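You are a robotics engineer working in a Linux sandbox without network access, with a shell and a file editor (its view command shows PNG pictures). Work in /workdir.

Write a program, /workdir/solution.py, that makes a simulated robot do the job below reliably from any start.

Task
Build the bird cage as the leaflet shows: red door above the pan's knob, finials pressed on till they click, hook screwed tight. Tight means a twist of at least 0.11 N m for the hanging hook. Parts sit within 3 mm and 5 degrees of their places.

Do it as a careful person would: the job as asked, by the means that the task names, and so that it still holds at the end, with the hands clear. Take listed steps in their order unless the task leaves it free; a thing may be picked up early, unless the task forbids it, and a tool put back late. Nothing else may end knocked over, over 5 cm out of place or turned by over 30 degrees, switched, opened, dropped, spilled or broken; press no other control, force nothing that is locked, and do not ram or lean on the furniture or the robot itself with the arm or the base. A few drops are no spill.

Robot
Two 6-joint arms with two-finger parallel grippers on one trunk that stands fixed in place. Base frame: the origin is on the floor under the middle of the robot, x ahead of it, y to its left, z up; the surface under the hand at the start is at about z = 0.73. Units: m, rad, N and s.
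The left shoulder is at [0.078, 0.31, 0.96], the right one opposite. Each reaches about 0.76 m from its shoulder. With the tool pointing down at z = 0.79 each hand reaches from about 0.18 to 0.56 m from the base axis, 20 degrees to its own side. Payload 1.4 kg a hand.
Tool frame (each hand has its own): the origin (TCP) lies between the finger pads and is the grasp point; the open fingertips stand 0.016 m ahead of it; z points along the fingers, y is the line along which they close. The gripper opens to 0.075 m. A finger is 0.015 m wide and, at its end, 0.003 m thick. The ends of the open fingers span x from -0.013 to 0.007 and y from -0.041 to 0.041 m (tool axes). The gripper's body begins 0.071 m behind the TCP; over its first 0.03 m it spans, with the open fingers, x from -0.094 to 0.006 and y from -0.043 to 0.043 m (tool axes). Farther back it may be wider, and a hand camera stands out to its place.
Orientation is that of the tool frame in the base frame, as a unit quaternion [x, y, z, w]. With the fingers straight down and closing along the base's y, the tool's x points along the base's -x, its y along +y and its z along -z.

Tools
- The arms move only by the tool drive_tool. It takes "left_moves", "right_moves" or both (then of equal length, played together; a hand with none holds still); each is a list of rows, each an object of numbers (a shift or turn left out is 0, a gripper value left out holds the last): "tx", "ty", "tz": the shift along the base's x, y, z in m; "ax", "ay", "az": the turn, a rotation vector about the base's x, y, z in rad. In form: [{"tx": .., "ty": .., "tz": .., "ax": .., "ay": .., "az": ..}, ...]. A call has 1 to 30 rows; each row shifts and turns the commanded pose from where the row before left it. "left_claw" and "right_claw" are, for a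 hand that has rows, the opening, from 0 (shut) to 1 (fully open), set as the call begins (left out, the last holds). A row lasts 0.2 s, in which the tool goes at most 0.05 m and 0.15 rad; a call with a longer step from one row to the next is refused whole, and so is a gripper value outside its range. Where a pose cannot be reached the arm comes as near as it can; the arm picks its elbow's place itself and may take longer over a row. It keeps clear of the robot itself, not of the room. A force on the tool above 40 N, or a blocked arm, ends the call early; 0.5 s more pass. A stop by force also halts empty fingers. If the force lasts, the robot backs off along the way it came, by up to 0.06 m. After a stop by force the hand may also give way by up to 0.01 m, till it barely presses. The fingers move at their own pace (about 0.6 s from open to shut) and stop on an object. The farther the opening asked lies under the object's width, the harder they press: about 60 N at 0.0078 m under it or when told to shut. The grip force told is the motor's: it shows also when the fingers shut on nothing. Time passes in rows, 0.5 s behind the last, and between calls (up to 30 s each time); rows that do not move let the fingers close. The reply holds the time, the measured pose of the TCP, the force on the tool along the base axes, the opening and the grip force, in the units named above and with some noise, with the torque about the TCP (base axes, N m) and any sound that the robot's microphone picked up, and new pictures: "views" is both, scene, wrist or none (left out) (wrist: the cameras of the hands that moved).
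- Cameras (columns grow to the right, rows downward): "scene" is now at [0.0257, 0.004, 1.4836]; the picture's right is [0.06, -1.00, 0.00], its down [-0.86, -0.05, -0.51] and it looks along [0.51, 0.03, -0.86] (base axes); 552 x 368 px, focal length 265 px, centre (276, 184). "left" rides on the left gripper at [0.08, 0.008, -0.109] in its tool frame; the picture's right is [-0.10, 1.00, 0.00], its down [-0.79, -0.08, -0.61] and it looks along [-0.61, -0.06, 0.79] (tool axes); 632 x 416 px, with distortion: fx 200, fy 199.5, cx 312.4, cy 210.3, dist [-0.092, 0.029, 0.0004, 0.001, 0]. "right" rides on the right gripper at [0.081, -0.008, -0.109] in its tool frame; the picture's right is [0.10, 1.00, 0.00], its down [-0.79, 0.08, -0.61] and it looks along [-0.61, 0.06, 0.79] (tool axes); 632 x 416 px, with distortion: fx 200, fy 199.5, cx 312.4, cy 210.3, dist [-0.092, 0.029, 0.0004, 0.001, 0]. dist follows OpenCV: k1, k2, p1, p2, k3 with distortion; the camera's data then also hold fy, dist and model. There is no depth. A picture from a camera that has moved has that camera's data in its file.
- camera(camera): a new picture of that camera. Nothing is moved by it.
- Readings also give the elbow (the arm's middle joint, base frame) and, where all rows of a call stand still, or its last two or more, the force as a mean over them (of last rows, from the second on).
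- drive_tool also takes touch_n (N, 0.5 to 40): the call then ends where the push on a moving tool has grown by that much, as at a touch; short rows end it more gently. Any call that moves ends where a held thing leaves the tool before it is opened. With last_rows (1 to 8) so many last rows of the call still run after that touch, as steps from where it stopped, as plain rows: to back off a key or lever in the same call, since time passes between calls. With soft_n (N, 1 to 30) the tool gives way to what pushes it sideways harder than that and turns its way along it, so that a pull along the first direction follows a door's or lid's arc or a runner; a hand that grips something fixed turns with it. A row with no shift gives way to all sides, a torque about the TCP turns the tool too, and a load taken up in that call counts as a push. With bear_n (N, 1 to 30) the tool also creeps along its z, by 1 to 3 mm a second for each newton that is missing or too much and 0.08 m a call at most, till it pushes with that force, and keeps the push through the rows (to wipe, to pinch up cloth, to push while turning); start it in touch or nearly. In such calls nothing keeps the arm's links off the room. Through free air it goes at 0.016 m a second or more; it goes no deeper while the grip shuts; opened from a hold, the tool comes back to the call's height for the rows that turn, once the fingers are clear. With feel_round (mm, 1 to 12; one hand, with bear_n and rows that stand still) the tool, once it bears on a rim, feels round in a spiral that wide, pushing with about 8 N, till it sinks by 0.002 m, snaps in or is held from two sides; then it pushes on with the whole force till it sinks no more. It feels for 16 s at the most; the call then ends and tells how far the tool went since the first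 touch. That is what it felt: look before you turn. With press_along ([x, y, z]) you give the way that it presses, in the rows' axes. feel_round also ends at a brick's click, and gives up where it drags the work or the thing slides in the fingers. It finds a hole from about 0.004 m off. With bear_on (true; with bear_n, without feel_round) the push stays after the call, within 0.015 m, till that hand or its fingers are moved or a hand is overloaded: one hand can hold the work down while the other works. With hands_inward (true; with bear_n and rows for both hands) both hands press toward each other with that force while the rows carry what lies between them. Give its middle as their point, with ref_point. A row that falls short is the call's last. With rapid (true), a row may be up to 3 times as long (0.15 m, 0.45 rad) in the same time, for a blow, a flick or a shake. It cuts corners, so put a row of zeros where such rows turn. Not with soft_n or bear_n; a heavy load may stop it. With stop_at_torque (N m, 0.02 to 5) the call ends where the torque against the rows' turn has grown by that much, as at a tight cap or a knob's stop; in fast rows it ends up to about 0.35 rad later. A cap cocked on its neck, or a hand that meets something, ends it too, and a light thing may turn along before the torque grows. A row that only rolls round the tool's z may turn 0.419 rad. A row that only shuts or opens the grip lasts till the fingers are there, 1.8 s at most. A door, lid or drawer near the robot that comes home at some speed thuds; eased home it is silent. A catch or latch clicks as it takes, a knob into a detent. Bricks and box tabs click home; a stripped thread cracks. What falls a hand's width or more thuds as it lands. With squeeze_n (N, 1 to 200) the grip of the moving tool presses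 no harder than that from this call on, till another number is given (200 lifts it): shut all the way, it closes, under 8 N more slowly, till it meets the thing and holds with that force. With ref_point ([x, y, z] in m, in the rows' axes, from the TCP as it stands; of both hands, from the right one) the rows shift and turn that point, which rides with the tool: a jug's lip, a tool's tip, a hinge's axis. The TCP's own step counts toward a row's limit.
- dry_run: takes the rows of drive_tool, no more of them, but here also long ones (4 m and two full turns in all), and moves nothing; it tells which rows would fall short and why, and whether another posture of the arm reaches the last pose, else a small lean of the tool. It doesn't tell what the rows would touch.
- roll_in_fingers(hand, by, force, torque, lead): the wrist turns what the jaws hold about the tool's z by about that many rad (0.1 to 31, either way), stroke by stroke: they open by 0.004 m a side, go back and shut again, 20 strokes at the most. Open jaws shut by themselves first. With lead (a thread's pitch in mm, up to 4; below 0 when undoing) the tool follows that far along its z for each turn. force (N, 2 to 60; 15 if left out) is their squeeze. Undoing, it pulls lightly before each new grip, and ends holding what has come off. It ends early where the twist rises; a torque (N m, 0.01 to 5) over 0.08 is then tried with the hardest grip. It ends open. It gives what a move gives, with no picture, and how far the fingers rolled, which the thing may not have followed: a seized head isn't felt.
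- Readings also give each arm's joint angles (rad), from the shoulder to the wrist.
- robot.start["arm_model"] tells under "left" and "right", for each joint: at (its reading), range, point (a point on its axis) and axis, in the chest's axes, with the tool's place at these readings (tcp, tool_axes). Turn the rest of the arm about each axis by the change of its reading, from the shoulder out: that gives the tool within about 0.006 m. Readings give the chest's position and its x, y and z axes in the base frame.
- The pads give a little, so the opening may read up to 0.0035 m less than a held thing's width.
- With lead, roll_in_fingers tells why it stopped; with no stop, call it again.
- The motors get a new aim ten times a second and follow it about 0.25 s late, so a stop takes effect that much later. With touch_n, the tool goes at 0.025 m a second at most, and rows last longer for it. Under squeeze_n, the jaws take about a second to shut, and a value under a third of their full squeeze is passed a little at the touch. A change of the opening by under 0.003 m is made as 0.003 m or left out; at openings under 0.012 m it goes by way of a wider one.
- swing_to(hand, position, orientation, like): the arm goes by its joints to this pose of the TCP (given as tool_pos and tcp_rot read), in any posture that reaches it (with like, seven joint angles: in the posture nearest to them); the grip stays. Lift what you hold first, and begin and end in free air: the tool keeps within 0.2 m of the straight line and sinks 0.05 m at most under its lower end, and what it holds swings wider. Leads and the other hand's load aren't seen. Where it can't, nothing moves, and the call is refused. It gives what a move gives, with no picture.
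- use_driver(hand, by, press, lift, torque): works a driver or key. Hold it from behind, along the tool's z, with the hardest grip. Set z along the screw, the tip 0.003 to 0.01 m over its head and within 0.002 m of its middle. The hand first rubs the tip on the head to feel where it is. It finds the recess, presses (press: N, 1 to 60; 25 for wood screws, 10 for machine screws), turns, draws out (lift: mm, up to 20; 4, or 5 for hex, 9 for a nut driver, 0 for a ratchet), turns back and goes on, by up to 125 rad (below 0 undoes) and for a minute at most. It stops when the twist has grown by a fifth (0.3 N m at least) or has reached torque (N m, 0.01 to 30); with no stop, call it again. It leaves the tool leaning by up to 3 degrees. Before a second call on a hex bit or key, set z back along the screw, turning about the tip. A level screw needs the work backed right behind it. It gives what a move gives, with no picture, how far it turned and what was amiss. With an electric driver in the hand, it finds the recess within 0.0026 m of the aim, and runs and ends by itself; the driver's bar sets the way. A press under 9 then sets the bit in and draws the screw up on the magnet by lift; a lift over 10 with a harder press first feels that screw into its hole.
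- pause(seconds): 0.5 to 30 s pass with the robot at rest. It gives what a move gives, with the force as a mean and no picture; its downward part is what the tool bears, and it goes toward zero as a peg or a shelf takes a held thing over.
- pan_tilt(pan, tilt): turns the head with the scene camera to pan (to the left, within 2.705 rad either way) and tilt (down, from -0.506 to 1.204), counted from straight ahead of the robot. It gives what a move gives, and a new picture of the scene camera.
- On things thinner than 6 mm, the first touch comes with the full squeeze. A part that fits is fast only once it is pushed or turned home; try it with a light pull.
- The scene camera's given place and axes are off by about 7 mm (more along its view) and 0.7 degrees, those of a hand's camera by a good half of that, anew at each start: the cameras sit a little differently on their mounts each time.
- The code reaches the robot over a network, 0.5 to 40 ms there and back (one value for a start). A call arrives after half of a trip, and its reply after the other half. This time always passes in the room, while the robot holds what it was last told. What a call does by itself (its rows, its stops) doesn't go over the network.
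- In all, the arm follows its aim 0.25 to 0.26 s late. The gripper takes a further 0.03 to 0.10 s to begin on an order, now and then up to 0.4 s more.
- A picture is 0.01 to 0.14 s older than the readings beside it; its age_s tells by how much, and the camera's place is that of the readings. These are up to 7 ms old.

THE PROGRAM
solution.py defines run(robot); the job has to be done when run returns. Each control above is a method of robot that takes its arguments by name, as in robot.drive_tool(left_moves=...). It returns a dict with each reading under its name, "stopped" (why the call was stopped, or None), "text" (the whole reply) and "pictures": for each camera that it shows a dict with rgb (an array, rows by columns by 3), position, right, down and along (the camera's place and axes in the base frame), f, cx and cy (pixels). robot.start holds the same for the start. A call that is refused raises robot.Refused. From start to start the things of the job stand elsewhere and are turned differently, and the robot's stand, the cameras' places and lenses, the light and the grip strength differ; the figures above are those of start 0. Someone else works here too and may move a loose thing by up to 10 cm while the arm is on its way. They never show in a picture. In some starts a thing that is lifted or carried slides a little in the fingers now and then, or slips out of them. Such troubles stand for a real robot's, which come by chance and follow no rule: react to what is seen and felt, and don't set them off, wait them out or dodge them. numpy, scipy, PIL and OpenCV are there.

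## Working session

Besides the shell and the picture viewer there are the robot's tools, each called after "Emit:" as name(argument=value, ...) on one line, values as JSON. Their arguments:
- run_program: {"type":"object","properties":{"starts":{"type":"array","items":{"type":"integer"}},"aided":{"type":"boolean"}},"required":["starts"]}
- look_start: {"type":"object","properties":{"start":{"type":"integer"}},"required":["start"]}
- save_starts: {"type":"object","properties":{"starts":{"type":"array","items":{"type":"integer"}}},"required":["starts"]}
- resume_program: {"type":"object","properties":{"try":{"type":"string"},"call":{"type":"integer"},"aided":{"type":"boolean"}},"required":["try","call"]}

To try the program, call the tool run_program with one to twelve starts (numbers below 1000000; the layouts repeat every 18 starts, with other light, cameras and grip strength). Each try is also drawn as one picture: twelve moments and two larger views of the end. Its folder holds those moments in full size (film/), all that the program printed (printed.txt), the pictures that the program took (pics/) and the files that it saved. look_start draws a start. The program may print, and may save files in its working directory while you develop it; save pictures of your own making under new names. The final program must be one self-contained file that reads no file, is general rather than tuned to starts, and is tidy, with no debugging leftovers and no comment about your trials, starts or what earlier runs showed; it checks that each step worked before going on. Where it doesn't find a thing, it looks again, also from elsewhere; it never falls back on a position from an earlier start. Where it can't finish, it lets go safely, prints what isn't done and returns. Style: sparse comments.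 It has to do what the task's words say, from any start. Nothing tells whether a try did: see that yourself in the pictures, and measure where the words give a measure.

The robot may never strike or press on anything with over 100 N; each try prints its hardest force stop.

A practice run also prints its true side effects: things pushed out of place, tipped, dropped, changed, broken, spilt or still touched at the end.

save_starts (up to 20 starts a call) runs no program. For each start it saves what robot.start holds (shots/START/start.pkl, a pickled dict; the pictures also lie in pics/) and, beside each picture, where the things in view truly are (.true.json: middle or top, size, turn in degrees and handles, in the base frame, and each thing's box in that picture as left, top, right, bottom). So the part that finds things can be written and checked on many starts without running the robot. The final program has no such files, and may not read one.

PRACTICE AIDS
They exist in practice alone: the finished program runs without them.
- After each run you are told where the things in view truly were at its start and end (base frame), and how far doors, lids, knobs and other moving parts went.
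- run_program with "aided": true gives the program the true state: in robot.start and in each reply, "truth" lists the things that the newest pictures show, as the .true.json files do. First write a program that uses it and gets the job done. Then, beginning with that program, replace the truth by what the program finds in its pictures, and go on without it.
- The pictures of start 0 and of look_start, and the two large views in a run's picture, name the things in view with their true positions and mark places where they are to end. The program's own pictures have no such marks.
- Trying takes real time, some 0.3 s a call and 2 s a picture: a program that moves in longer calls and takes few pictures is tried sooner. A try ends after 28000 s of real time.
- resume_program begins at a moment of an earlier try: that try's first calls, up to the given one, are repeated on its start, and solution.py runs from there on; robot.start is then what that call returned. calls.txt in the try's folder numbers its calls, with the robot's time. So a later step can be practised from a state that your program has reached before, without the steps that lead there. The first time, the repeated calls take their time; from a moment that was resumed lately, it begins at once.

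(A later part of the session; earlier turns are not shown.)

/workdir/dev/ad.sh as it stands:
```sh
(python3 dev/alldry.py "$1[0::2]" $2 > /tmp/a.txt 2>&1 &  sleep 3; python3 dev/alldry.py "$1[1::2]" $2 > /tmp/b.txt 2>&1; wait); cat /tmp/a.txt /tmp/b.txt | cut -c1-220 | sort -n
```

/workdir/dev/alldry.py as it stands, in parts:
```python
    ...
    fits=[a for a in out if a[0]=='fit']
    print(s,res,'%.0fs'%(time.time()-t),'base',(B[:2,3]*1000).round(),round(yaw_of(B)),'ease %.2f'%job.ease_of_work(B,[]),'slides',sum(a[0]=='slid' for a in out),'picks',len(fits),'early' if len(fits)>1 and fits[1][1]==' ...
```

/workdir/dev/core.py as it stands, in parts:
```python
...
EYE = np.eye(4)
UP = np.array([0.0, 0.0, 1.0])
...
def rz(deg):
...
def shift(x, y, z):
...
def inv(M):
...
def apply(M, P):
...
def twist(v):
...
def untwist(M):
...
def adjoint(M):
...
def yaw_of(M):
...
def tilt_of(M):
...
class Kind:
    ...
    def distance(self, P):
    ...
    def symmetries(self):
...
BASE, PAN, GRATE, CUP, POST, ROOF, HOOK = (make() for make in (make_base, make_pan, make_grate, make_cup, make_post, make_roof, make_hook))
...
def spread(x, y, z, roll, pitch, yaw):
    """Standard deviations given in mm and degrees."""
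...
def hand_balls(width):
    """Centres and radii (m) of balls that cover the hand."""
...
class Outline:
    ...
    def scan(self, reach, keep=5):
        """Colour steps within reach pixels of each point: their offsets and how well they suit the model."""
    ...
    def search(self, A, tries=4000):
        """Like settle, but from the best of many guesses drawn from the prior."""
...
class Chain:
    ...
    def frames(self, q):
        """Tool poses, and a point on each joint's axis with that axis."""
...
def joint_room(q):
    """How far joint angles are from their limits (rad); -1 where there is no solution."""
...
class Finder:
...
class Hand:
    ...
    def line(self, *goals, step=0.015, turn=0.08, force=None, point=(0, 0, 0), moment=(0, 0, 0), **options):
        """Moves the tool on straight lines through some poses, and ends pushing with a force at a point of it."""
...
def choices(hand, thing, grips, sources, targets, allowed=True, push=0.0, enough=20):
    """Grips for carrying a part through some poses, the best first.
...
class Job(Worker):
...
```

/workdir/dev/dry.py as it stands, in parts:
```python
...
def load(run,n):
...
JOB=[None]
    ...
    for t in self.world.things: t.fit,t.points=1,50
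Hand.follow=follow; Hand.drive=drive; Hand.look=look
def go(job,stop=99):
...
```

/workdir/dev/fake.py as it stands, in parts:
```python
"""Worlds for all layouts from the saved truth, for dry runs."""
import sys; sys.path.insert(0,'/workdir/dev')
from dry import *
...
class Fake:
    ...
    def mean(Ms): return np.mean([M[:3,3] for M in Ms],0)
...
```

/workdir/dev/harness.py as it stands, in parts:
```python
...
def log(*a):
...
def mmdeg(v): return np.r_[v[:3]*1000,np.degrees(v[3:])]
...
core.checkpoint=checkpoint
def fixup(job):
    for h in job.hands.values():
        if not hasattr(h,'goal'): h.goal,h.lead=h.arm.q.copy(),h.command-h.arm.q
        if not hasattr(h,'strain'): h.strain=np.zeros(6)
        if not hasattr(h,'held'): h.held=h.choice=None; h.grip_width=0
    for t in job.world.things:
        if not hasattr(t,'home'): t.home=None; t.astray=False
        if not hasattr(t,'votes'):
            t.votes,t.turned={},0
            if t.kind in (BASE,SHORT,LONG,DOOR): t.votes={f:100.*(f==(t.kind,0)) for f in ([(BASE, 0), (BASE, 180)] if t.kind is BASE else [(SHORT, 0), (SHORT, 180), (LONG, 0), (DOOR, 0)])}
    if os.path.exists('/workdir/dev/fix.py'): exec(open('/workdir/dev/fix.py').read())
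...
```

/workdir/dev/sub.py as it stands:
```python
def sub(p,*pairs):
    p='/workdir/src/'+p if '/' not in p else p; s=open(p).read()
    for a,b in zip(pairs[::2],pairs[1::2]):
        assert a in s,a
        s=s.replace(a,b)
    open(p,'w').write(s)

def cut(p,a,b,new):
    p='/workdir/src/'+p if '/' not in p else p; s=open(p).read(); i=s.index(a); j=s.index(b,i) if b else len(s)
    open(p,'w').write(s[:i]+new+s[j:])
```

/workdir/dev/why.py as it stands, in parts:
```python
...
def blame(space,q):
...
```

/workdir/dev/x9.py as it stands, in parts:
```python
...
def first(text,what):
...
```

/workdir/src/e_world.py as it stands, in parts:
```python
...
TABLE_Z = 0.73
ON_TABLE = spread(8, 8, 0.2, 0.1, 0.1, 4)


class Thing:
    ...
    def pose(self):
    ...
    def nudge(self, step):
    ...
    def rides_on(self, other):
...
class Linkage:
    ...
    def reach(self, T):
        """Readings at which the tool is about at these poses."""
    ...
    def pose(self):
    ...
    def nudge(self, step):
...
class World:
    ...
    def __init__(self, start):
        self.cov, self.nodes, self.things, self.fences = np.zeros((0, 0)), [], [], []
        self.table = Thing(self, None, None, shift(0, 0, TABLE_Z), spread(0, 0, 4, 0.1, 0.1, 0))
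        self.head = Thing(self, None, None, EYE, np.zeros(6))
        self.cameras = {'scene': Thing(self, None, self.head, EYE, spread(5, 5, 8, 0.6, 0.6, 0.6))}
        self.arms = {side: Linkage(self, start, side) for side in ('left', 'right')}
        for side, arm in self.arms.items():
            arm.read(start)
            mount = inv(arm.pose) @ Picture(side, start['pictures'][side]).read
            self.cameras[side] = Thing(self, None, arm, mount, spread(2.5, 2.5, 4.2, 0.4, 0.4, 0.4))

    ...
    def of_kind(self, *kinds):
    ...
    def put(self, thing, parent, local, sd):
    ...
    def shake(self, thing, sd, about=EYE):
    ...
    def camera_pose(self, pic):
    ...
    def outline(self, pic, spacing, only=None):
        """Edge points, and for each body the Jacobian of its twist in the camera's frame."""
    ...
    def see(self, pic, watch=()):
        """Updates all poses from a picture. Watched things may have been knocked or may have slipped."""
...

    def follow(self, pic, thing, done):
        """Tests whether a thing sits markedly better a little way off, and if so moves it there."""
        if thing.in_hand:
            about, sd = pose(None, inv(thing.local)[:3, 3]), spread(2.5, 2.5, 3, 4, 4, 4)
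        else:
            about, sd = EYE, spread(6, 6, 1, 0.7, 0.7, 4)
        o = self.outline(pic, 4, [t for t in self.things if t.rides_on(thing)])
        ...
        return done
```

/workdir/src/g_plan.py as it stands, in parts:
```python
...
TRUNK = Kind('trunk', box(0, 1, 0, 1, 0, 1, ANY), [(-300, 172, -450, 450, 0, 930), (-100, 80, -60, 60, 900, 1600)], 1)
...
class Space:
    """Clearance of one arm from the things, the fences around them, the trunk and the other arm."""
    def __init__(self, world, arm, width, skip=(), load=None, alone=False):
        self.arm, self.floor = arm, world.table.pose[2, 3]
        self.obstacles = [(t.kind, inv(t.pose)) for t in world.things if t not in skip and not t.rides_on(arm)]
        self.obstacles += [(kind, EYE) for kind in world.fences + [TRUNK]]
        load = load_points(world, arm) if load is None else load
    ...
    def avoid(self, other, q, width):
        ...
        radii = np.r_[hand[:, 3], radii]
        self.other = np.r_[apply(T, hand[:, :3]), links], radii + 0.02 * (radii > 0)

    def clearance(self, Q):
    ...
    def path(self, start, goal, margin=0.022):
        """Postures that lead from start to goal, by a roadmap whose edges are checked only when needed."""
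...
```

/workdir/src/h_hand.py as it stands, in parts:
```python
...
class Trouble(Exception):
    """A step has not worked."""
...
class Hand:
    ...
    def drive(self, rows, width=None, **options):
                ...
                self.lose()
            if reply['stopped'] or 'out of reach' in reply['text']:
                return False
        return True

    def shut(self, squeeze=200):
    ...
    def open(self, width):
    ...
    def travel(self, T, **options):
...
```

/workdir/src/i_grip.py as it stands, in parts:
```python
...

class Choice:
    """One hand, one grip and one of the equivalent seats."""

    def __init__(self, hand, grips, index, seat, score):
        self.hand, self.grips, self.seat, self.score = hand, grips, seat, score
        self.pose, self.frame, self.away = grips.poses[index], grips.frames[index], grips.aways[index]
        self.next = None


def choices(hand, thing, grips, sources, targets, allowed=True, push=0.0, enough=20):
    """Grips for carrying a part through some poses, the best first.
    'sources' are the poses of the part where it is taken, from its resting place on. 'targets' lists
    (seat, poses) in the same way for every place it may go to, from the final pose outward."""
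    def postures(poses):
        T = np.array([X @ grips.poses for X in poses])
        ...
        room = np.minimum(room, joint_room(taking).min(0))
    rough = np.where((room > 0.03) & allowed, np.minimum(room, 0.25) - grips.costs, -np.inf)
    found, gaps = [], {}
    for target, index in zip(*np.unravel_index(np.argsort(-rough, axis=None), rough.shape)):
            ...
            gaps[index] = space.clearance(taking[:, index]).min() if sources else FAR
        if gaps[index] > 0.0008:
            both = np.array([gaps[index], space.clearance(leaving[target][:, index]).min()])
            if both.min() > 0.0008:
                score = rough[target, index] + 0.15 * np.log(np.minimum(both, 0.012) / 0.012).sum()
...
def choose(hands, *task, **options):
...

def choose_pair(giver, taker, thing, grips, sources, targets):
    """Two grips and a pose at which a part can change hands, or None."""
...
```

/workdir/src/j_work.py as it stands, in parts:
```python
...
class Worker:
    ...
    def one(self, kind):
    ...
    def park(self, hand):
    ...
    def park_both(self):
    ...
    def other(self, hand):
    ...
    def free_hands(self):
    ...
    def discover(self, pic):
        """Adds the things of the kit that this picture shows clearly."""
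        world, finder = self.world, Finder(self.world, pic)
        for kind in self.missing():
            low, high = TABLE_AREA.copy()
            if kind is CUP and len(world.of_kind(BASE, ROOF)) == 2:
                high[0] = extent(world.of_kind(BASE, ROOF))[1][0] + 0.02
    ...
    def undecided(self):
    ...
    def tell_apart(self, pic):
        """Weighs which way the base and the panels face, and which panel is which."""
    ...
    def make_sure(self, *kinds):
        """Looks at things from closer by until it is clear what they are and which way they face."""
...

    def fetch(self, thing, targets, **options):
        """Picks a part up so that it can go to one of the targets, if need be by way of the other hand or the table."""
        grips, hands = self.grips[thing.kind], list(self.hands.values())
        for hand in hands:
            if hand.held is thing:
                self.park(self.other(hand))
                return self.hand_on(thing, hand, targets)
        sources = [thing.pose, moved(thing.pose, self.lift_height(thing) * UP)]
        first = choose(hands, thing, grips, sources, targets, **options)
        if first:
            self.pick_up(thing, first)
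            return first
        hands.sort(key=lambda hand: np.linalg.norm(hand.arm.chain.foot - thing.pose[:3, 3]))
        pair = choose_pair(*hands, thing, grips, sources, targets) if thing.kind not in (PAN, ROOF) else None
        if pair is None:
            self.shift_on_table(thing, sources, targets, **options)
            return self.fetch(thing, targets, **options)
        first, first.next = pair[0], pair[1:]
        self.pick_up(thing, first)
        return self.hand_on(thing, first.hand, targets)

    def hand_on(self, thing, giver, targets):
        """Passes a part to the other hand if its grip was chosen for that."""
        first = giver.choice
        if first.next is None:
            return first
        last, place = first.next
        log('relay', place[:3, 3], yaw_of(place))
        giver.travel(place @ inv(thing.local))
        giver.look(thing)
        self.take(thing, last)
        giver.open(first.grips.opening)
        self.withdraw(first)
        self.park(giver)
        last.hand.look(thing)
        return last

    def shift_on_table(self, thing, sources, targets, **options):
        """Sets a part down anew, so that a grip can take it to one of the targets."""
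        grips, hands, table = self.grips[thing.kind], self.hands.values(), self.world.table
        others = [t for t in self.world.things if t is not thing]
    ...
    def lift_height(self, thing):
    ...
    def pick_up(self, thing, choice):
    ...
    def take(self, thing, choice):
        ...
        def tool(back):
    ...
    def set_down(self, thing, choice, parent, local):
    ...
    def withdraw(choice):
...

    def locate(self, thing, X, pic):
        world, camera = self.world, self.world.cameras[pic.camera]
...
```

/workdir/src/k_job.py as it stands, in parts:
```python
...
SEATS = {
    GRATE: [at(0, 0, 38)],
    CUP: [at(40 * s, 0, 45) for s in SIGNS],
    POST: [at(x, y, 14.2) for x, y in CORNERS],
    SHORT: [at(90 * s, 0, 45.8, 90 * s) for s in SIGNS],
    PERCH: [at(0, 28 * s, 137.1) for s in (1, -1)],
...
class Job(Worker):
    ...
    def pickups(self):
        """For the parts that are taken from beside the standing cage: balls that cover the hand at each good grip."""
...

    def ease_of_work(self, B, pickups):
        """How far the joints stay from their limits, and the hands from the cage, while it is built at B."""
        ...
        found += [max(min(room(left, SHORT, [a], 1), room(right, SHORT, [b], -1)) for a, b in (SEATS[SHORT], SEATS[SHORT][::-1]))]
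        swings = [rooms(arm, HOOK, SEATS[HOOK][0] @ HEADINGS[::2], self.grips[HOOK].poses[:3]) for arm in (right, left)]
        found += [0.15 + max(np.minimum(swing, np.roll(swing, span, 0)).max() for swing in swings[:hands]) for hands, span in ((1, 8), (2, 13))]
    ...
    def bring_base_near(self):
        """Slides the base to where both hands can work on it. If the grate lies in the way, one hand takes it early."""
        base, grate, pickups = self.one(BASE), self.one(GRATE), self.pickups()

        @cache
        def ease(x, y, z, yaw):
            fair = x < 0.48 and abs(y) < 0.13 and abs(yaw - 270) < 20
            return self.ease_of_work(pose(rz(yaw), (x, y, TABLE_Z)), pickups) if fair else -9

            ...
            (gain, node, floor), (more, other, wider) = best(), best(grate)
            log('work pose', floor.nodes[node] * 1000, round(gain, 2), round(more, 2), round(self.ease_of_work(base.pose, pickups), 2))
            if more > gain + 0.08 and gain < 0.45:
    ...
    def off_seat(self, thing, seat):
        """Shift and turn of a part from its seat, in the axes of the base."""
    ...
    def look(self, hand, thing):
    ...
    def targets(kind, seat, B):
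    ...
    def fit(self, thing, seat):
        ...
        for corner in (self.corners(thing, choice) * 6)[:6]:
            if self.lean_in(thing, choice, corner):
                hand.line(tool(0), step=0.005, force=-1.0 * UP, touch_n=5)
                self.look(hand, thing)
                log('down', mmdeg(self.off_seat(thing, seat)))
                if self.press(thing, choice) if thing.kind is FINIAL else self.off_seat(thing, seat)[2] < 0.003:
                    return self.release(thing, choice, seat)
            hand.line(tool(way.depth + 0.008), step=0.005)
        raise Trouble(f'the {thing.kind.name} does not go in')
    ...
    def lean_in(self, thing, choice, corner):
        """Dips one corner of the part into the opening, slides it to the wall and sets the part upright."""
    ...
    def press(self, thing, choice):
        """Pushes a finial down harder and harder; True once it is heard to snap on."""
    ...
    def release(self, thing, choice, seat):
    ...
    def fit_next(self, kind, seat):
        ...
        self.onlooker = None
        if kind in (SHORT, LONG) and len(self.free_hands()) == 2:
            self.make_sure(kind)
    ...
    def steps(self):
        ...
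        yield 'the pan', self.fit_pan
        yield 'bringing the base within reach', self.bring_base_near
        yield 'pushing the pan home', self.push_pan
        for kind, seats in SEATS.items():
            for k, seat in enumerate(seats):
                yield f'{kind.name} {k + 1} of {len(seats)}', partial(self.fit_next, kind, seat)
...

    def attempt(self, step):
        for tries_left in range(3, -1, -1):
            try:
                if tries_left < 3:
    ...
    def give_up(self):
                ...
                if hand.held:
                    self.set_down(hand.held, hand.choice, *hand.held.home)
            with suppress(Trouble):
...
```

```bash
cd /workdir && cat > /tmp/e2.py <<'EOF'
import sys; sys.path.insert(0,'/workdir/dev')
from sub import *
cut('e_world.py',"    def follow(self, pic, thing, done):",None,'''    def try_out(self, pic, thing, root):
        """Which of a thing's edge points are found where it is, and which at the best place within a spread; the step to there."""
        o = self.outline(pic, 4, [t for t in self.things if t.rides_on(thing)])
        if len(o.uv) < 25:
            return np.zeros(1), np.zeros(1), np.zeros(6)
        A = o.gain @ adjoint(inv(self.camera_pose(pic)) @ thing.pose) @ root
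        o.scan(np.clip(3 * np.linalg.norm(A, axis=1).max(), 6, 40))
        z = o.search(A, 1500)
        return o.agree(0 * A[:, 0]), o.agree(A @ z), root @ z

    def follow(self, pic, thing, done):
        """Tests whether a thing sits markedly better a little way off, and if so moves it there."""
        if thing.in_hand:
            about, sd = pose(None, inv(thing.local)[:3, 3]), spread(2.5, 2.5, 3, 4, 4, 4)
        else:
            about, sd = EYE, spread(6, 6, 1, 0.7, 0.7, 4)
        still, moved, step = self.try_out(pic, thing, adjoint(about) * sd)
        if moved.mean() > still.mean() + 0.08 + 0.8 / np.sqrt(len(moved)):
            self.shake(thing, sd, about)
            thing.nudge(step)
            done = done.copy()
            done[thing.slots] += step
        return done
''')
sub('j_work.py',"""        world, finder = self.world, Finder(self.world, pic)
        holders =""","""        world, finder = self.world, Finder(self.world, pic)
        if thing.home and thing.home[0].kind in CONTENTS and self.fell_back(thing, pic):
            return
        holders =""",
"""    def locate(self""","""    def fell_back(self, thing, pic):
        \"\"\"Whether a part that slipped out stands in its holder again.\"\"\"
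        world, before, found = self.world, (thing.parent, thing.local), []
        sd = spread(8, 1.5, 0.5, 2, 0.5, 1) if thing.home[0].kind in (RACK, REST) else spread(2, 2, 0.5, 1, 1, 5)
        for along in (-30, -15, 0, 15, 30) if thing.home[0].kind in (RACK, REST) else (0,):
            thing.parent, thing.local = thing.home[0], thing.home[1] @ at(along, 0, 0)
            _, agree, step = world.try_out(pic, thing, np.diag(sd))
            found.append((agree.mean(), thing.local @ twist(step)))
        share, local = max(found, key=lambda f: f[0])
        log('fell back?', pic.camera, round(share, 2), mmdeg(untwist(inv(thing.home[1]) @ local)))
        if share < 0.6:
            thing.parent, thing.local = before
            return False
        world.put(thing, thing.home[0], local, sd / 2)
        world.see(pic)
        thing.astray = False
        return True

    def locate(self""")
sub('k_job.py',"""            if self.lean_in(thing, choice, corner):
                hand.line(tool(0), step=0.005, force=-1.0 * UP, touch_n=5)
                self.look(hand, thing)
                log('down', mmdeg(self.off_seat(thing, seat)))
                if self.press(thing, choice) if thing.kind is FINIAL else self.off_seat(thing, seat)[2] < 0.003:
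                    return self.release(thing, choice, seat)
""","""            for _ in range(2 * self.lean_in(thing, choice, corner)):
                hand.line(tool(0), step=0.005, force=-1.0 * UP, touch_n=5)
                self.look(hand, thing)
                log('down', mmdeg(self.off_seat(thing, seat)))
                if self.press(thing, choice) if thing.kind is FINIAL else self.off_seat(thing, seat)[2] < 0.003:
                    return self.release(thing, choice, seat)
""")
EOF
python3 /tmp/e2.py && python3 dev/fake.py >/dev/null && time bash dev/ad.sh "range(18)"
```

```text
                                                    ~~^^^^^^^^^^^^^^^^^^^^^^^^^^^^^^^^^^^^^^^^^^^^^^^^^
                                                    ~~^^^^^^^^^^^^^^^^^^^^^^^^^^^^^^^^^^^^^^^^^^^^^^^^^
                                ~~~~^^
                                ~~~~^^
    (best, reading), *others = self.readings()
    (best, reading), *others = self.readings()
    ^^^^^^^^^^^^^^^^^^^^^^^^
    ^^^^^^^^^^^^^^^^^^^^^^^^
    self.make_sure(BASE)
    self.make_sure(BASE)
    t=time.time(); S['rows']=0; step(); job.k=k+1; print('-- step',k,'%.1fs'%(time.time()-t),'rows',S['rows'])
    t=time.time(); S['rows']=0; step(); job.k=k+1; print('-- step',k,'%.1fs'%(time.time()-t),'rows',S['rows'])
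    with contextlib.redirect_stdout(io.StringIO()): go(job,int(sys.argv[2]) if len(sys.argv)>2 else 99)
    with contextlib.redirect_stdout(io.StringIO()): go(job,int(sys.argv[2]) if len(sys.argv)>2 else 99)
    ~~~~~~~~~~~~~~^^^^^^
    ~~~~~~~~~~~~~~^^^^^^
  File "/workdir/dev/alldry.py", line 7, in <module>
  File "/workdir/dev/alldry.py", line 7, in <module>
  File "/workdir/dev/core.py", line 1655, in make_sure
  File "/workdir/dev/core.py", line 1655, in make_sure
  File "/workdir/dev/core.py", line 2110, in fit_pan
  File "/workdir/dev/core.py", line 2110, in fit_pan
  File "/workdir/dev/dry.py", line 32, in go
  File "/workdir/dev/dry.py", line 32, in go
Traceback (most recent call last):
Traceback (most recent call last):
ValueError: not enough values to unpack (expected at least 1, got 0)
ValueError: not enough values to unpack (expected at least 1, got 0)
real	0m3.652s
user	0m1.630s
sys	0m0.065s
```

```bash
cd /workdir && cat > /tmp/e3.py <<'EOF'
import sys; sys.path.insert(0,'/workdir/dev')
from sub import *
sub('/workdir/dev/harness.py',"if not hasattr(t,'votes'):","if not getattr(t,'votes',None):","f:100.*(f","f:10.*(f")
sub('/workdir/dev/dry.py',"Hand.follow=follow;","""def tell_apart(self,pic):
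    for t in self.undecided(): t.votes[t.kind,t.turned]+=20
    core.log('told')
Job.tell_apart=tell_apart
Hand.follow=follow;""")
sub('/workdir/dev/alldry.py',"'relays',","'told',sum(a[0]=='told' for a in out),'relays',")
EOF
python3 /tmp/e3.py && time bash dev/ad.sh "range(18)"
```

```text
0 ok 40s base [410.  50.] -83 ease 0.42 slides 6 picks 20  told 2 relays 1 low [('finial', -0.21)]
1 FAIL step 11: no grip takes the short panel to its place 18s base [370.  50.] -75 ease 0.49 slides 5 picks 8 early told 2 relays 0 low []
2 ok 43s base [390.  50.] -82 ease 0.48 slides 20 picks 20 early told 2 relays 1 low []
3 FAIL step 3: no hand reaches the pan's knob 10s base [370.  60.] -83 ease 0.51 slides 5 picks 2 early told 2 relays 0 low []
4 ok 38s base [380.  60.] -83 ease 0.50 slides 6 picks 21  told 2 relays 0 low []
5 ok 46s base [370.  60.] -82 ease 0.51 slides 5 picks 20  told 2 relays 1 low []
6 FAIL step 3: no hand reaches the pan's knob 8s base [370.  10.] -90 ease 0.45 slides 6 picks 1  told 2 relays 0 low []
7 ok 39s base [390.  60.] -83 ease 0.46 slides 5 picks 20  told 2 relays 1 low []
8 ok 50s base [400. -80.] -98 ease 0.23 slides 4 picks 20  told 2 relays 1 low [('short panel', -0.22), ('plain panel', -0.32)]
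9 ok 47s base [370. -30.] -97 ease 0.42 slides 5 picks 21  told 2 relays 1 low []
10 ok 39s base [380. -10.] -97 ease 0.39 slides 6 picks 20  told 2 relays 1 low []
11 ok 53s base [370.  60.] -83 ease 0.51 slides 5 picks 20  told 2 relays 1 low []
12 FAIL step 3: no hand reaches the pan's knob 12s base [370. -30.] -90 ease 0.42 slides 5 picks 1  told 2 relays 0 low []
13 ok 58s base [370. 100.] -75 ease 0.35 slides 5 picks 21 early told 2 relays 0 low [('finial', -0.27)]
14 FAIL step 3: no hand reaches the pan's knob 7s base [370.  20.] -90 ease 0.43 slides 5 picks 1  told 2 relays 0 low []
15 ok 35s base [380. -20.] -90 ease 0.41 slides 6 picks 20  told 2 relays 1 low []
16 ok 44s base [370. -30.] -97 ease 0.42 slides 5 picks 20  told 2 relays 1 low []
17 ok 37s base [430.  50.] -82 ease 0.33 slides 6 picks 20  told 2 relays 1 low [('door panel', -0.51), ('finial', -0.28)]
real	5m48.331s
user	10m9.553s
sys	0m1.863s
```

```bash
cd /workdir && cat > /tmp/e4.py <<'EOF'
import sys; sys.path.insert(0,'/workdir/dev')
from sub import *
sub('k_job.py',"""        yield 'bringing the base within reach', self.bring_base_near
        yield 'pushing the pan home', self.push_pan
""","""        yield 'pushing the pan home', self.push_pan
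        yield 'bringing the base within reach', self.bring_base_near
""")
EOF
python3 /tmp/e4.py; cat dev/why.py; python3 dev/why.py "[1]" 2>&1 | tail -20 | cut -c1-250
```

```text
import sys; sys.path.insert(0,'/workdir/dev')
from dry import *
import io,contextlib
def blame(space,q):
    out=[]; ob=space.obstacles; ot=space.other
    for o in ob:
        space.obstacles=[o]; space.other=None; g=space.clearance(q)[0]
        if g<0.008: out.append((o[0].name,round(float(g)*1000,1)))
    space.obstacles=[]; space.other=ot; out.append(('arm/table',round(space.clearance(q)[0]*1000,1))); space.obstacles=ob; return out
_path=Space.path
def path(self,a,b,**k):
    r=_path(self,a,b,**k)
    if r is None: print('NO PATH',self.arm.side,'from',self.arm.chain.tool(a)[:3,3]*1000,np.round(a,2).tolist(),blame(self,a),'to',self.arm.chain.tool(b)[:3,3]*1000,np.round(b,2).tolist(),blame(self,b),file=sys.stderr)
    return r
Space.path=path
if __name__=='__main__':
  for s in eval(sys.argv[1]):
    job=load('fake',s); out=[]; core.log=lambda *a:out.append(a)
    try:
        with contextlib.redirect_stdout(io.StringIO()): go(job)
    except Trouble as e:
        print(s,job.k,e,[a for a in out if a[0]=='fit'][-1],[f.name for f in traceback.extract_tb(e.__traceback__)][2:])
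        open(f'/workdir/runs/fake/ck/{100+s}.pkl','wb').write(Dump.dumps((job,0,'fail')))
1 11 no grip takes the short panel to its place ('fit', 'post', 'left', np.float64(0.24), 'tilt 40', array([  0.,   0., 130.]), np.float64(0.0)) ['fit_next', 'fit', 'fetch', 'shift_on_table']
```

```bash
cd /workdir && cat > /tmp/t1.py <<'EOF'
import sys; sys.path.insert(0,'/workdir/dev')
from why import *
job=load('fake',101); JOB[0]=job; w=job.world; base=job.one(BASE)
loose=[t for t in w.of_kind(SHORT) if not t.seated]; thing=min(loose,key=lambda t:abs(t.pose[1,3])); g=job.grips[SHORT]
print(base.pose[:3,3],yaw_of(base.pose),thing.pose[:3,3],yaw_of(thing.pose))
sources=[thing.pose,moved(thing.pose,.042*UP)]
for seat in SEATS[SHORT]:
  T=job.targets(SHORT,seat,base.pose)
  for h in job.hands.values():
    print(h.side,'src',[(round(c.score,2),round(180-tilt_of(c.pose)),round(c.frame[0,3]*1000),round(yaw_of(c.frame))) for c in choices(h,thing,g,[],[(None,sources)])][:20:3])
    print(h.side,'dst',[(round(c.score,2),round(180-tilt_of(c.pose)),round(c.frame[0,3]*1000),round(yaw_of(c.frame))) for c in choices(h,thing,g,[],T)][:20:3])
EOF
python3 /tmp/t1.py | sed 's/np.float64//g'
```

```text
[0.4 0.  0.7] -75.00000000000001 [0.5 0.4 0.7] 29.000000000000004
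left src [((0.25), 35, -40, 0), ((0.25), 35, 20, 0), ((0.22), 25, -20, 0), ((0.22), 45, 20, 0), ((0.22), 25, 20, 0), ((0.19), 15, -20, 0), ((0.19), 55, 0, 0)]
left dst [((0.25), 35, -20, 180), ((0.19), 45, 0, 180), ((0.18), 35, -40, 180), ((0.08), 25, 0, 180), ((-0.04), 55, -40, 180)]
right src []
right dst [((0.11), 55, -20, 180)]
left src [((0.25), 35, -40, 0), ((0.25), 35, 20, 0), ((0.22), 25, -20, 0), ((0.22), 45, 20, 0), ((0.22), 25, 20, 0), ((0.19), 15, -20, 0), ((0.19), 55, 0, 0)]
left dst [((0.07), 55, 20, 0), ((-0.12), 65, -20, 0), ((-0.28), 55, -40, 0)]
right src []
right dst [((0.25), 35, -20, 0), ((0.22), 45, 0, 0), ((0.18), 45, -20, 0), ((0.08), 45, 40, 0), ((0.04), 35, -40, 0), ((-0.02), 25, -40, 0), ((-0.12), 65, -20, 0)]
```

```bash
cd /workdir && grep -h "TROUBLE\|would meet" runs/019_start*/trace.txt | cut -c1-330 | head -20; grep -h "meet\|itself" runs/020_start1/*.txt | sed 's/[0-9.]\+/N/g' | sort | uniq -c | sort -rn | head -5 | cut -c1-300
```

```text
[403] TROUBLE the door panel slipped out
[411] TROUBLE the door panel is nowhere to be seen
[418] TROUBLE the door panel is nowhere to be seen
[425] TROUBLE the door panel is nowhere to be seen
[85] drive_tool r 4  t 138.5 F [-0.3, -0.3, -1.0] w 38.7 right hand out of reach, approached as far as the arm can: row 3 (row 3: the arm would meet the other arm; short by 0.004 m and 0.017 rad)
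[86] drive_tool r 4  t 139.5 F [0.4, -0.1, -0.6] w 38.7 right hand out of reach, approached as far as the arm can: row 2 (row 2: the arm would meet the other arm; short by 0.003 m and 0.017 rad)
[88] drive_tool r 4  t 140.6 F [0.7, 1.3, 0.2] w 38.7 right hand out of reach, approached as far as the arm can: row 1 (row 1: the arm would meet the other arm; short by 0.004 m and 0.017 rad)
[89] drive_tool r 3  t 141.4 F [-0.4, 1.1, 0.4] w 38.7 right hand out of reach, approached as far as the arm can: row 1 (row 1: the arm would meet the other arm; short by 0.007 m and 0.052 rad)
[91] drive_tool r 7  t 143.3 F [-0.2, 1.0, -0.1] w 38.7 right hand out of reach, approached as far as the arm can: row 5 (row 5: the arm would meet the other arm; short by 0.007 m and 0.017 rad)
[92] drive_tool r 5  t 144.1 F [0.4, 0.7, 0.1] w 38.7 right hand out of reach, approached as far as the arm can: row 1 (row 1: the arm would meet the other arm; short by 0.004 m and 0.035 rad)
[101] drive_tool r 7  t 154.1 F [0.2, -0.6, 3.5] w 38.7 right hand out of reach, approached as far as the arm can: row 6 (row 6: the arm would meet the other arm; short by 0.003 m and 0.0 rad)
[102] drive_tool r 5  t 154.8 F [-0.1, 0.6, 3.7] w 38.7 right hand out of reach, approached as far as the arm can: row 1 (row 1: the arm would meet the other arm; short by 0.005 m and 0.017 rad)
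[104] drive_tool r 3  t 156.2 F [-0.4, -0.4, 4.0] w 38.7 right hand out of reach, approached as far as the arm can: row 2 (row 2: the arm would meet the other arm; short by 0.003 m and 0.017 rad)
[105] drive_tool r 3  t 157.0 F [0.2, -0.3, 4.0] w 38.7 right hand out of reach, approached as far as the arm can: row 1 (row 1: the arm would meet the other arm; short by 0.005 m and 0.052 rad)
[107] drive_tool r 7  t 159.0 F [-0.5, 0.5, 3.2] w 38.7 right hand out of reach, approached as far as the arm can: row 5 (row 5: the arm would meet the other arm; short by 0.006 m and 0.017 rad)
[108] drive_tool r 5  t 159.7 F [0.7, 0.0, 3.2] w 38.7 right hand out of reach, approached as far as the arm can: row 1 (row 1: the arm would meet the other arm; short by 0.004 m and 0.035 rad)
[117] drive_tool r 4  t 169.4 F [-1.2, 0.4, 6.2] w 38.7 right hand out of reach, approached as far as the arm can: row 3 (row 3: the arm would meet the other arm; short by 0.004 m and 0.017 rad)
[118] drive_tool r 5  t 170.2 F [-1.2, -0.4, 6.1] w 38.7 right hand out of reach, approached as far as the arm can: row 1 (row 1: the arm would meet the other arm; short by 0.004 m and 0.017 rad)
[121] drive_tool r 2  t 172.5 F [-0.5, -0.2, 5.6] w 38.7 right hand out of reach, approached as far as the arm can: row 1 (row 1: the arm would meet the other arm; short by 0.004 m and 0.07 rad)
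[123] drive_tool r 6  t 174.2 F [-1.7, -0.1, 5.2] w 38.7 right hand out of reach, approached as far as the arm can: row 4 (row 4: the arm would meet the other arm; short by 0.007 m and 0.017 rad)
```

```bash
cd /workdir && cat > /tmp/e5.py <<'EOF'
import sys; sys.path.insert(0,'/workdir/dev')
from sub import *
sub('e_world.py',"ON_TABLE = spread(8, 8, 0.2, 0.1, 0.1, 4)\n","",
"""        self.cov, self.nodes, self.things, self.fences = np.zeros((0, 0)), [], [], []
""","""        self.cov, self.nodes, self.things, self.fences = np.zeros((0, 0)), [], [], []
        self.berth = 0.0
""")
sub('/workdir/dev/fake.py',"ON_TABLE","spread(8, 8, 0.2, 0.1, 0.1, 4)")
sub('/workdir/dev/harness.py',"def fixup(job):\n","def fixup(job):\n    job.world.berth=0\n")
sub('g_plan.py',"""        self.arm, self.floor = arm, world.table.pose[2, 3]
""","""        self.arm, self.floor, self.berth = arm, world.table.pose[2, 3], world.berth
""","""[(kind, EYE) for kind in world.fences + [TRUNK]]""","""[(kind, EYE) for kind in world.fences] + [(TRUNK, shift(-world.berth, 0, -world.berth))]""",
"radii + 0.02 * (radii > 0)","radii + (0.02 + self.berth) * (radii > 0)")
sub('h_hand.py',"""            if reply['stopped'] or 'out of reach' in reply['text']:
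                return False
        return True
""","""            if 'would meet' in reply['text']:
                self.goal, self.world.berth = self.arm.q.copy(), self.world.berth + 0.012
                raise Trouble(f'the {self.side} arm came too near the robot')
            if reply['stopped'] or 'out of reach' in reply['text']:
                return False
        return True
""")
cut('i_grip.py',"class Choice:","def choices(",'''class Choice:
    """One hand, one grip and one of the equivalent seats."""

    def __init__(self, hand, grips, index, seat, score):
        self.hand, self.grips, self.index, self.seat, self.score = hand, grips, index, seat, score
        self.pose, self.frame, self.away = grips.poses[index], grips.frames[index], grips.aways[index]


''')
sub('i_grip.py',"def choices(hand, thing, grips, sources, targets, allowed=True, push=0.0, enough=20):","def choices(hand, thing, grips, sources, targets, push=0.0, enough=20):",
'''    (seat, poses) in the same way for every place it may go to, from the final pose outward."""''',
'''    (seat, poses) in the same way for every place it may go to, from the final pose outward.
    A hand that holds the part already is left with its grip."""''',
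"""    rough = np.where((room > 0.03) & allowed, np.minimum(room, 0.25) - grips.costs, -np.inf)
""","""    allowed, least_gap = room > 0.03, 0.0008
    if hand.held is thing and not sources:
        allowed, least_gap = (room > 0) & (np.arange(len(grips.poses)) == hand.choice.index), 1e-5
    rough = np.where(allowed, np.minimum(room, 0.25) - grips.costs, -np.inf)
""","if gaps[index] > 0.0008:","if gaps[index] > least_gap:","if both.min() > 0.0008:","if both.min() > least_gap:")
cut('i_grip.py',"def choose_pair(",None,'''def choose_pair(firsts, seconds, thing):
    """One of the first grips, one of the second and a pose at which a part can change from the one to the other; or None."""
    if not firsts or not seconds:
        return None
    giver, taker, grips = firsts[0].hand, seconds[0].hand, firsts[0].grips
    world, balls = giver.world, hand_balls(grips.opening)
    places = np.array([pose(rz(yaw), (x, y, z - thing.kind.high[2])) for x in (0.3, 0.35, 0.4, 0.45, 0.5) for y in (-0.06, 0, 0.06)
                       for z in (0.9, 1.0, 1.06, 1.12) for yaw in range(0, 360, 15)])
    radii = np.tile(balls[:, 3], 2)

    def postures(c):
        T = places @ c.pose
        Q = c.hand.arm.reach(np.array([moved(T, d * places[:, :3, :3] @ c.away) for d in (0, 0.025, 0.05)]))
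        return c, Q, joint_room(Q).min(0), np.concatenate([apply(moved(c.pose, d * c.away), balls[:, :3]) for d in (0, 0.025)])

    found = []
    for (a, Qa, room_a, Pa), (b, Qb, room_b, Pb) in product(map(postures, firsts), map(postures, seconds)):
        room = np.minimum(room_a, room_b)
        if room.max() > 0.05 and (cdist(Pa, Pb) - radii[:, None] - radii - (0.02 + world.berth) * (radii > 0)).min() > 0.008:
            found += [(min(room[k], 0.25) + a.score + b.score - 0.2 * places[k, 2, 3], a, b, k, Qa[:, k], Qb[:, k])
                      for k in np.flatnonzero(room > 0.05)]
    for _, a, b, k, Qa, Qb in sorted(found, key=lambda f: -f[0])[:3000]:
        giving = Space(world, giver.arm, grips.opening, [thing], apply(inv(a.pose), thing.kind.points), alone=True)
        if giving.clearance(Qa[0])[0] > 0.035:
            taking = Space(world, taker.arm, grips.opening, [thing], np.zeros((0, 3)), alone=True)
            if taking.clearance(Qb).min() > 0.03:
                taking.avoid(giver.arm, Qa[0], grips.opening)
                if taking.clearance(Qb).min() > 0.008:
                    return a, b, places[k]
    return None


def choose_relay(firsts, giver, taker, thing, grips, targets, **options):
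    """A change of hands after which the taker can bring a part to a target, or else can hand it back in a grip that does."""
    if pair := choose_pair(firsts, choices(taker, thing, grips, [], targets, **options), thing):
        return pair
    held, giver.held = giver.held, None
    lasts, giver.held = choices(giver, thing, grips, [], targets, **options), held
    middles = [Choice(taker, grips, index, None, -cost) for index, cost in enumerate(grips.costs)]
    for _ in range(6 * bool(firsts)):
        if back := choose_pair(middles, lasts, thing):
            if pair := choose_pair(firsts, back[:1], thing):
                return pair
            middles.remove(back[0])
    return None
''')
cut('j_work.py',"    def fetch(self","    def shift_on_table",'''    def fetch(self, thing, targets, **options):
        """Takes a part so that it can go to one of the targets, if need be by way of the other hand or the table."""
        grips = self.grips[thing.kind]
        if not thing.in_hand:
            self.pick_up(thing, self.first_grip(thing, targets, **options))
        for _ in range(4):
            hand = self.hands[thing.parent.side]
            self.park(self.other(hand))
            if choice := choose([hand], thing, grips, [], targets, **options):
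                return choice
            relay = choose_relay([hand.choice], hand, self.other(hand), thing, grips, targets, **options)
            if relay is None:
                break
            self.hand_on(thing, *relay)
        self.put_back(hand)
        raise Trouble(f'the grip on the {thing.kind.name} does not take it to its place')

    def first_grip(self, thing, targets, **options):
        grips = self.grips[thing.kind]
        giver, taker = hands = sorted(self.hands.values(), key=lambda hand: np.linalg.norm(hand.arm.chain.foot - thing.pose[:3, 3]))
        sources = [thing.pose, moved(thing.pose, self.lift_height(thing) * UP)]
        if choice := choose(hands, thing, grips, sources, targets, **options):
            return choice
        if thing.kind not in (PAN, ROOF):
            firsts = choices(giver, thing, grips, [], [(None, sources)])
            if relay := choose_relay(firsts, giver, taker, thing, grips, targets, **options):
                return relay[0]
        self.shift_on_table(thing, sources, targets, **options)
        return self.first_grip(thing, targets, **options)

    def hand_on(self, thing, first, second, place):
        giver = first.hand
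        log('relay', place[:3, 3] * 1000, yaw_of(place))
        giver.travel(place @ inv(thing.local))
        giver.look(thing)
        self.take(thing, second)
        giver.open(first.grips.opening)
        self.withdraw(first)
        self.park(giver)
        second.hand.look(thing)

    def put_back(self, hand):
        self.set_down(hand.held, hand.choice, *hand.held.home)

''')
sub('k_job.py',"self.set_down(hand.held, hand.choice, *hand.held.home)","self.put_back(hand)",
"""    def attempt(self, step):
""","""    def attempt(self, step):
        self.world.berth = 0.0
""")
EOF
python3 /tmp/e5.py && time bash dev/ad.sh "range(18)"
```

```text
0 ok 41s base [410.  50.] -83 ease 0.42 slides 6 picks 20  told 2 relays 1 low [('finial', -0.21)]
1 FAIL step 11: no grip takes the short panel to its place 24s base [370.  50.] -75 ease 0.49 slides 5 picks 8 early told 2 relays 0 low []
2 ok 41s base [390.  50.] -83 ease 0.48 slides 20 picks 20 early told 2 relays 1 low []
3 ok 51s base [370.  60.] -83 ease 0.51 slides 5 picks 20 early told 2 relays 1 low []
4 ok 43s base [380.  60.] -83 ease 0.50 slides 6 picks 21  told 2 relays 0 low []
5 ok 43s base [370.  60.] -83 ease 0.51 slides 5 picks 20  told 2 relays 1 low []
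6 ok 46s base [370.  10.] -90 ease 0.45 slides 6 picks 20  told 2 relays 1 low []
7 ok 44s base [390.  60.] -83 ease 0.46 slides 5 picks 20  told 2 relays 1 low []
8 ok 51s base [400. -80.] -98 ease 0.23 slides 4 picks 20  told 2 relays 1 low [('short panel', -0.22), ('plain panel', -0.32)]
9 ok 45s base [370. -30.] -98 ease 0.42 slides 5 picks 21  told 2 relays 1 low []
10 ok 40s base [380. -10.] -98 ease 0.39 slides 6 picks 20  told 2 relays 1 low []
11 ok 56s base [370.  60.] -83 ease 0.51 slides 5 picks 20  told 2 relays 1 low []
12 ok 48s base [370. -30.] -90 ease 0.42 slides 5 picks 20  told 2 relays 1 low []
13 ok 61s base [370. 100.] -75 ease 0.35 slides 5 picks 21 early told 2 relays 0 low [('finial', -0.27)]
14 ok 50s base [370.  20.] -90 ease 0.43 slides 5 picks 20  told 2 relays 1 low []
15 ok 44s base [380. -20.] -90 ease 0.41 slides 6 picks 20  told 2 relays 1 low []
16 ok 39s base [370. -30.] -98 ease 0.42 slides 5 picks 20  told 2 relays 1 low []
17 ok 44s base [430.  50.] -83 ease 0.33 slides 6 picks 20  told 2 relays 1 low [('door panel', -0.51), ('finial', -0.28)]
real	6m57.665s
user	13m9.654s
sys	0m2.613s
```

```bash
cd /workdir && python3 dev/why.py "[1]" 2>&1 | tail -3 | cut -c1-250; cat > /tmp/t2.py <<'EOF'
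import sys; sys.path.insert(0,'/workdir/dev')
from why import *
job=load('fake',101); JOB[0]=job; w=job.world; base=job.one(BASE)
loose=[t for t in w.of_kind(SHORT) if not t.seated]; thing=min(loose,key=lambda t:abs(t.pose[1,3])); g=job.grips[SHORT]
L,R=job.hands.values(); job.park_both()
sources=[thing.pose,moved(thing.pose,.042*UP)]
T=job.targets(SHORT,SEATS[SHORT][0],base.pose)
d=lambda c:(c.hand.side,round(float(c.score),2),round(180-tilt_of(c.pose)),round(c.frame[0,3]*1000),round(yaw_of(c.frame)))
firsts=choices(L,thing,g,[],[(None,sources)]); lasts=choices(L,thing,g,[],T)
for k in range(len(g.poses)):
    m=Choice(R,g,k,None,0); a=choose_pair(firsts,[m],thing); b=choose_pair([m],lasts,thing)
    if a or b: print(d(m),a and (d(a[0]),round(yaw_of(a[2]))),b and (d(b[1]),round(yaw_of(b[2]))))
EOF
time python3 /tmp/t2.py
```

```text
1 11 no grip takes the short panel to its place ('fit', 'post', 'left', np.float64(0.24), 'tilt 40', array([  0.,   0., 130.]), np.float64(0.0)) ['fit_next', 'fit', 'fetch', 'first_grip', 'shift_on_table']
('right', 0.0, 55, -40, 0) None (('left', 0.19, 45, 0, 180), 90)
('right', 0.0, 65, -40, 0) None (('left', 0.25, 35, 0, 180), 90)
('right', 0.0, 65, -20, 0) None (('left', 0.19, 35, 20, 180), 105)
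('right', 0.0, 55, 0, 180) (('left', 0.22, 45, -40, 0), -90) None
('right', 0.0, 65, 0, 180) (('left', 0.25, 35, -40, 0), -75) None
('right', 0.0, 45, 20, 180) (('left', 0.22, 45, -40, 0), -90) None
('right', 0.0, 55, 20, 180) (('left', 0.25, 35, -40, 0), -90) None
('right', 0.0, 65, 20, 180) (('left', 0.25, 35, -40, 0), -90) None
('right', 0.0, 35, 40, 180) (('left', 0.22, 45, -40, 0), -90) None
('right', 0.0, 45, 40, 180) (('left', 0.25, 35, -40, 0), -90) None
('right', 0.0, 55, 40, 180) (('left', 0.25, 35, -40, 0), -90) None
('right', 0.0, 65, 40, 180) (('left', 0.25, 35, -40, 0), -90) None
real	0m12.587s
user	0m11.263s
sys	0m0.074s
```

```bash
cd /workdir && cat > /tmp/e6.py <<'EOF'
import sys; sys.path.insert(0,'/workdir/dev')
from sub import *
cut('i_grip.py',"\n\ndef choose_relay(",None,"")
sub('i_grip.py',"def choose_pair(firsts, seconds, thing):","def choose_relay(firsts, seconds, thing):")
sub('j_work.py',"""        for _ in range(4):
            hand = self.hands[thing.parent.side]""","""        for _ in range(2):
            hand = self.hands[thing.parent.side]""",
"""            relay = choose_relay([hand.choice], hand, self.other(hand), thing, grips, targets, **options)
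""","""            relay = choose_relay([hand.choice], choices(self.other(hand), thing, grips, [], targets, **options), thing)
""","        self.put_back(hand)\n        raise","        self.put_back(self.hands[thing.parent.side])\n        raise",
"choose_relay(firsts, giver, taker, thing, grips, targets, **options)","choose_relay(firsts, choices(taker, thing, grips, [], targets, **options), thing)")
cut('k_job.py',"    def ease_of_work(","        swings = ",'''    def panel_grips(self):
        """Grips that clear the posts: the left hand's on a long panel and on a short one, and the right hand's on a short one that it is handed."""
        panel, found = self.one(SHORT), []
        heading = np.sign(panel.pose[:3, 0] @ (panel.pose[:3, 3] - self.hands['left'].arm.chain.foot))
        for kind in (LONG, SHORT):
            grips = self.grips[kind]
            balls, posts = hand_balls(grips.opening), [inv(post) @ SEATS[kind][0] for post in SEATS[POST]]
            found.append(np.array([min((POST.distance(apply(M @ G, balls[:, :3])) - balls[:, 3]).min() for M in posts) > 0.002 for G in grips.poses]))
        toward, spot = grips.frames[:, 0, 0] * heading, grips.frames[:, 0, 3] * heading
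        return found[0], found[1] & (toward > 0), found[1] & (toward < 0) & (spot >= 0)

    def ease_of_work(self, B, pickups, panel_grips):
        """How far the joints stay from their limits, and the hands from the cage, while it is built at B."""
        left, right = (self.hands[side].arm for side in ('left', 'right'))
        long, direct, handed = panel_grips

        def rooms(arm, kind, seats, G):
            T = np.array([B @ seat @ G for seat in seats])
            return np.minimum(*(joint_room(arm.reach(moved(T, h * UP))) for h in (0, self.grips[kind].entry + 0.025)))

        def room(arm, kind, seats, usable=...):
            return rooms(arm, kind, [seat @ turn for seat in seats for turn in kind.symmetries()[:1 + (kind.turns == 2)]], self.grips[kind].poses[usable]).max()

        found = [room(left, POST, [seat]) for seat in SEATS[POST]] + [room(left, k, SEATS[k], long) for k in (LONG, DOOR)]
        found += [room(right, FINIAL, [seat]) for seat in SEATS[FINIAL]] + [room(right, ROOF, SEATS[ROOF])]
        found += [max(min(room(left, SHORT, [a], direct), room(right, SHORT, [b], handed)) for a, b in (SEATS[SHORT], SEATS[SHORT][::-1]))]
''')
sub('k_job.py',"[seat @ turn for seat in seats for turn in kind.symmetries()[:1 + (kind.turns == 2)]]","seats",
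"""        base, grate, pickups = self.one(BASE), self.one(GRATE), self.pickups()
""","""        self.make_sure(SHORT)
        base, grate = self.one(BASE), self.one(GRATE)
        ease_at = partial(self.ease_of_work, pickups=self.pickups(), panel_grips=self.panel_grips())
""","self.ease_of_work(pose(rz(yaw), (x, y, TABLE_Z)), pickups)","ease_at(pose(rz(yaw), (x, y, TABLE_Z)))","self.ease_of_work(base.pose, pickups)","ease_at(base.pose)",
"""        if kind in (SHORT, LONG) and len(self.free_hands()) == 2:""","""        if kind is LONG:""")
sub('/workdir/dev/alldry.py',"job.ease_of_work(B,[])","job.ease_of_work(B,[],PG)","    import io,contextlib\n","    import io,contextlib; PG=job.panel_grips()\n")
EOF
python3 /tmp/e6.py && time bash dev/ad.sh "range(18)" 17
```

```text
0 ok 46s base [420.  60.] -75 ease 0.30 slides 6 picks 14  told 2 relays 1 low []
1 FAIL step 11: no grip takes the short panel to its place 26s base [370.  60.] -75 ease 0.39 slides 5 picks 8 early told 2 relays 0 low []
2 ok 30s base [390.  30.] -82 ease 0.38 slides 20 picks 14 early told 2 relays 1 low []
3 ok 46s base [370.  60.] -75 ease 0.39 slides 5 picks 15 early told 2 relays 0 low []
4 ok 39s base [370.  -0.] -90 ease 0.42 slides 6 picks 14  told 2 relays 1 low []
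5 ok 39s base [370.  60.] -75 ease 0.39 slides 5 picks 15  told 2 relays 0 low []
6 ok 34s base [380.  30.] -83 ease 0.39 slides 6 picks 14  told 2 relays 1 low []
7 ok 36s base [400.  60.] -75 ease 0.34 slides 5 picks 14  told 2 relays 1 low []
8 ok 39s base [370. -70.] -98 ease 0.20 slides 5 picks 14  told 2 relays 1 low [('short panel', -0.23)]
9 ok 42s base [370. -20.] -90 ease 0.31 slides 5 picks 15  told 2 relays 1 low []
10 ok 34s base [370. -10.] -90 ease 0.36 slides 7 picks 14  told 2 relays 1 low []
11 FAIL step 11: no grip takes the short panel to its place 18s base [370.  60.] -75 ease 0.39 slides 5 picks 8  told 2 relays 0 low []
12 ok 31s base [370. -20.] -97 ease 0.29 slides 5 picks 14  told 2 relays 1 low []
13 ok 36s base [370. 100.] -75 ease 0.20 slides 5 picks 15 early told 2 relays 0 low []
14 ok 33s base [370.  20.] -90 ease 0.31 slides 5 picks 14  told 2 relays 1 low []
15 ok 32s base [380. -20.] -90 ease 0.29 slides 6 picks 14  told 2 relays 1 low []
16 ok 24s base [370. -30.] -98 ease 0.28 slides 5 picks 14  told 2 relays 1 low []
17 ok 28s base [440.  60.] -75 ease 0.25 slides 5 picks 14  told 2 relays 1 low [('door panel', -0.51)]
real	5m12.678s
user	8m56.387s
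sys	0m1.878s
```

```bash
cd /workdir && python3 dev/why.py "[1]" 2>&1 | tail -3 | cut -c1-250; cat > /tmp/t2.py <<'EOF'
import sys; sys.path.insert(0,'/workdir/dev')
from why import *
job=load('fake',101); JOB[0]=job; w=job.world; base=job.one(BASE)
loose=[t for t in w.of_kind(SHORT) if not t.seated]; thing=min(loose,key=lambda t:abs(t.pose[1,3])); g=job.grips[SHORT]
L,R=job.hands.values(); job.park_both()
PG=job.panel_grips()
for hand,mask in ((L,PG[1]),(R,PG[2])):
  sp=Space(w,hand.arm,g.opening,[thing],np.zeros((0,3)),alone=True)
  for si,seat in enumerate(SEATS[SHORT]):
    T=job.targets(SHORT,seat,base.pose)[0][1]
    for k in np.flatnonzero(mask):
        Q=hand.arm.reach(np.array(T)@g.poses[k]); r=joint_room(Q)
        if r.min()>0: print(hand.side,si,round(180-tilt_of(g.poses[k])),round(g.frames[k][0,3]*1000),round(yaw_of(g.frames[k])),r.round(2).tolist(),[blame(sp,q)[:-1] for q in Q])
EOF
time python3 /tmp/t2.py
```

```text
1 11 no grip takes the short panel to its place ('fit', 'post', 'left', np.float64(0.24), 'tilt 40', array([  0.,   0., 130.]), np.float64(0.0)) ['fit_next', 'fit', 'fetch', 'first_grip', 'shift_on_table']
left 1 55 -20 0 [0.48, 0.48, 0.19] [[('post', 4.5)], [], []]
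left 1 55 0 0 [0.5, 0.5, 0.19] [[('post', 3.7)], [], []]
left 1 55 20 0 [0.52, 0.52, 0.18] [[], [], []]
left 1 55 40 0 [0.54, 0.54, 0.17] [[('post', 7.9), ('post', 2.6)], [], []]
right 0 55 0 180 [0.53, 0.53, 0.18] [[('post', 3.7)], [], []]
right 0 45 20 180 [0.54, 0.39, 0.01] [[('trunk', -6.2)], [], []]
right 0 55 20 180 [0.49, 0.49, 0.23] [[('post', 4.5), ('trunk', -6.9)], [], []]
right 0 45 40 180 [0.5, 0.46, 0.06] [[('post', 2.5), ('trunk', -22.0)], [], []]
real	0m1.367s
user	0m1.442s
sys	0m0.060s
```

```bash
cd /workdir && cat >> /tmp/t2.py <<'EOF'
d=lambda c:(c.hand.side,round(float(c.score),2),round(180-tilt_of(c.pose)),round(c.frame[0,3]*1000),round(yaw_of(c.frame)))
sources=[thing.pose,moved(thing.pose,.042*UP)]
T=job.targets(SHORT,SEATS[SHORT][0],base.pose)
firsts=choices(L,thing,g,[],[(None,sources)]); seconds=choices(R,thing,g,[],T)
print([d(c) for c in firsts]); print([d(c) for c in seconds])
for m in seconds:
    a=choose_relay(firsts,[m],thing); print(d(m),a and (d(a[0]),a[2][:3,3].round(2).tolist(),round(yaw_of(a[2]))))
print(choose_relay(firsts,seconds,thing))
EOF
python3 /tmp/t2.py | tail -6
```

```text
[('left', 0.25, 35, -40, 0), ('left', 0.25, 35, -20, 0), ('left', 0.25, 35, 0, 0), ('left', 0.25, 35, 20, 0), ('left', 0.25, 35, 40, 0), ('left', 0.22, 45, -20, 0), ('left', 0.22, 25, -20, 0), ('left', 0.22, 45, -40, 0), ('left', 0.22, 45, 0, 0), ('left', 0.22, 45, 20, 0), ('left', 0.22, 45, 40, 0), ('left', 0.22, 25, 40, 0), ('left', 0.22, 25, 20, 0), ('left', 0.22, 25, -40, 0), ('left', 0.22, 25, 0, 0), ('left', 0.19, 15, -20, 0), ('left', 0.19, 55, 20, 0), ('left', 0.19, 55, 40, 0), ('left', 0.19, 55, 0, 0), ('left', 0.19, 15, 0, 0)]
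[('right', 0.06, 55, -20, 180), ('right', -0.14, 65, -20, 180), ('right', -0.23, 55, -40, 180)]
('right', 0.06, 55, -20, 180) None
('right', -0.14, 65, -20, 180) None
('right', -0.23, 55, -40, 180) None
None
```

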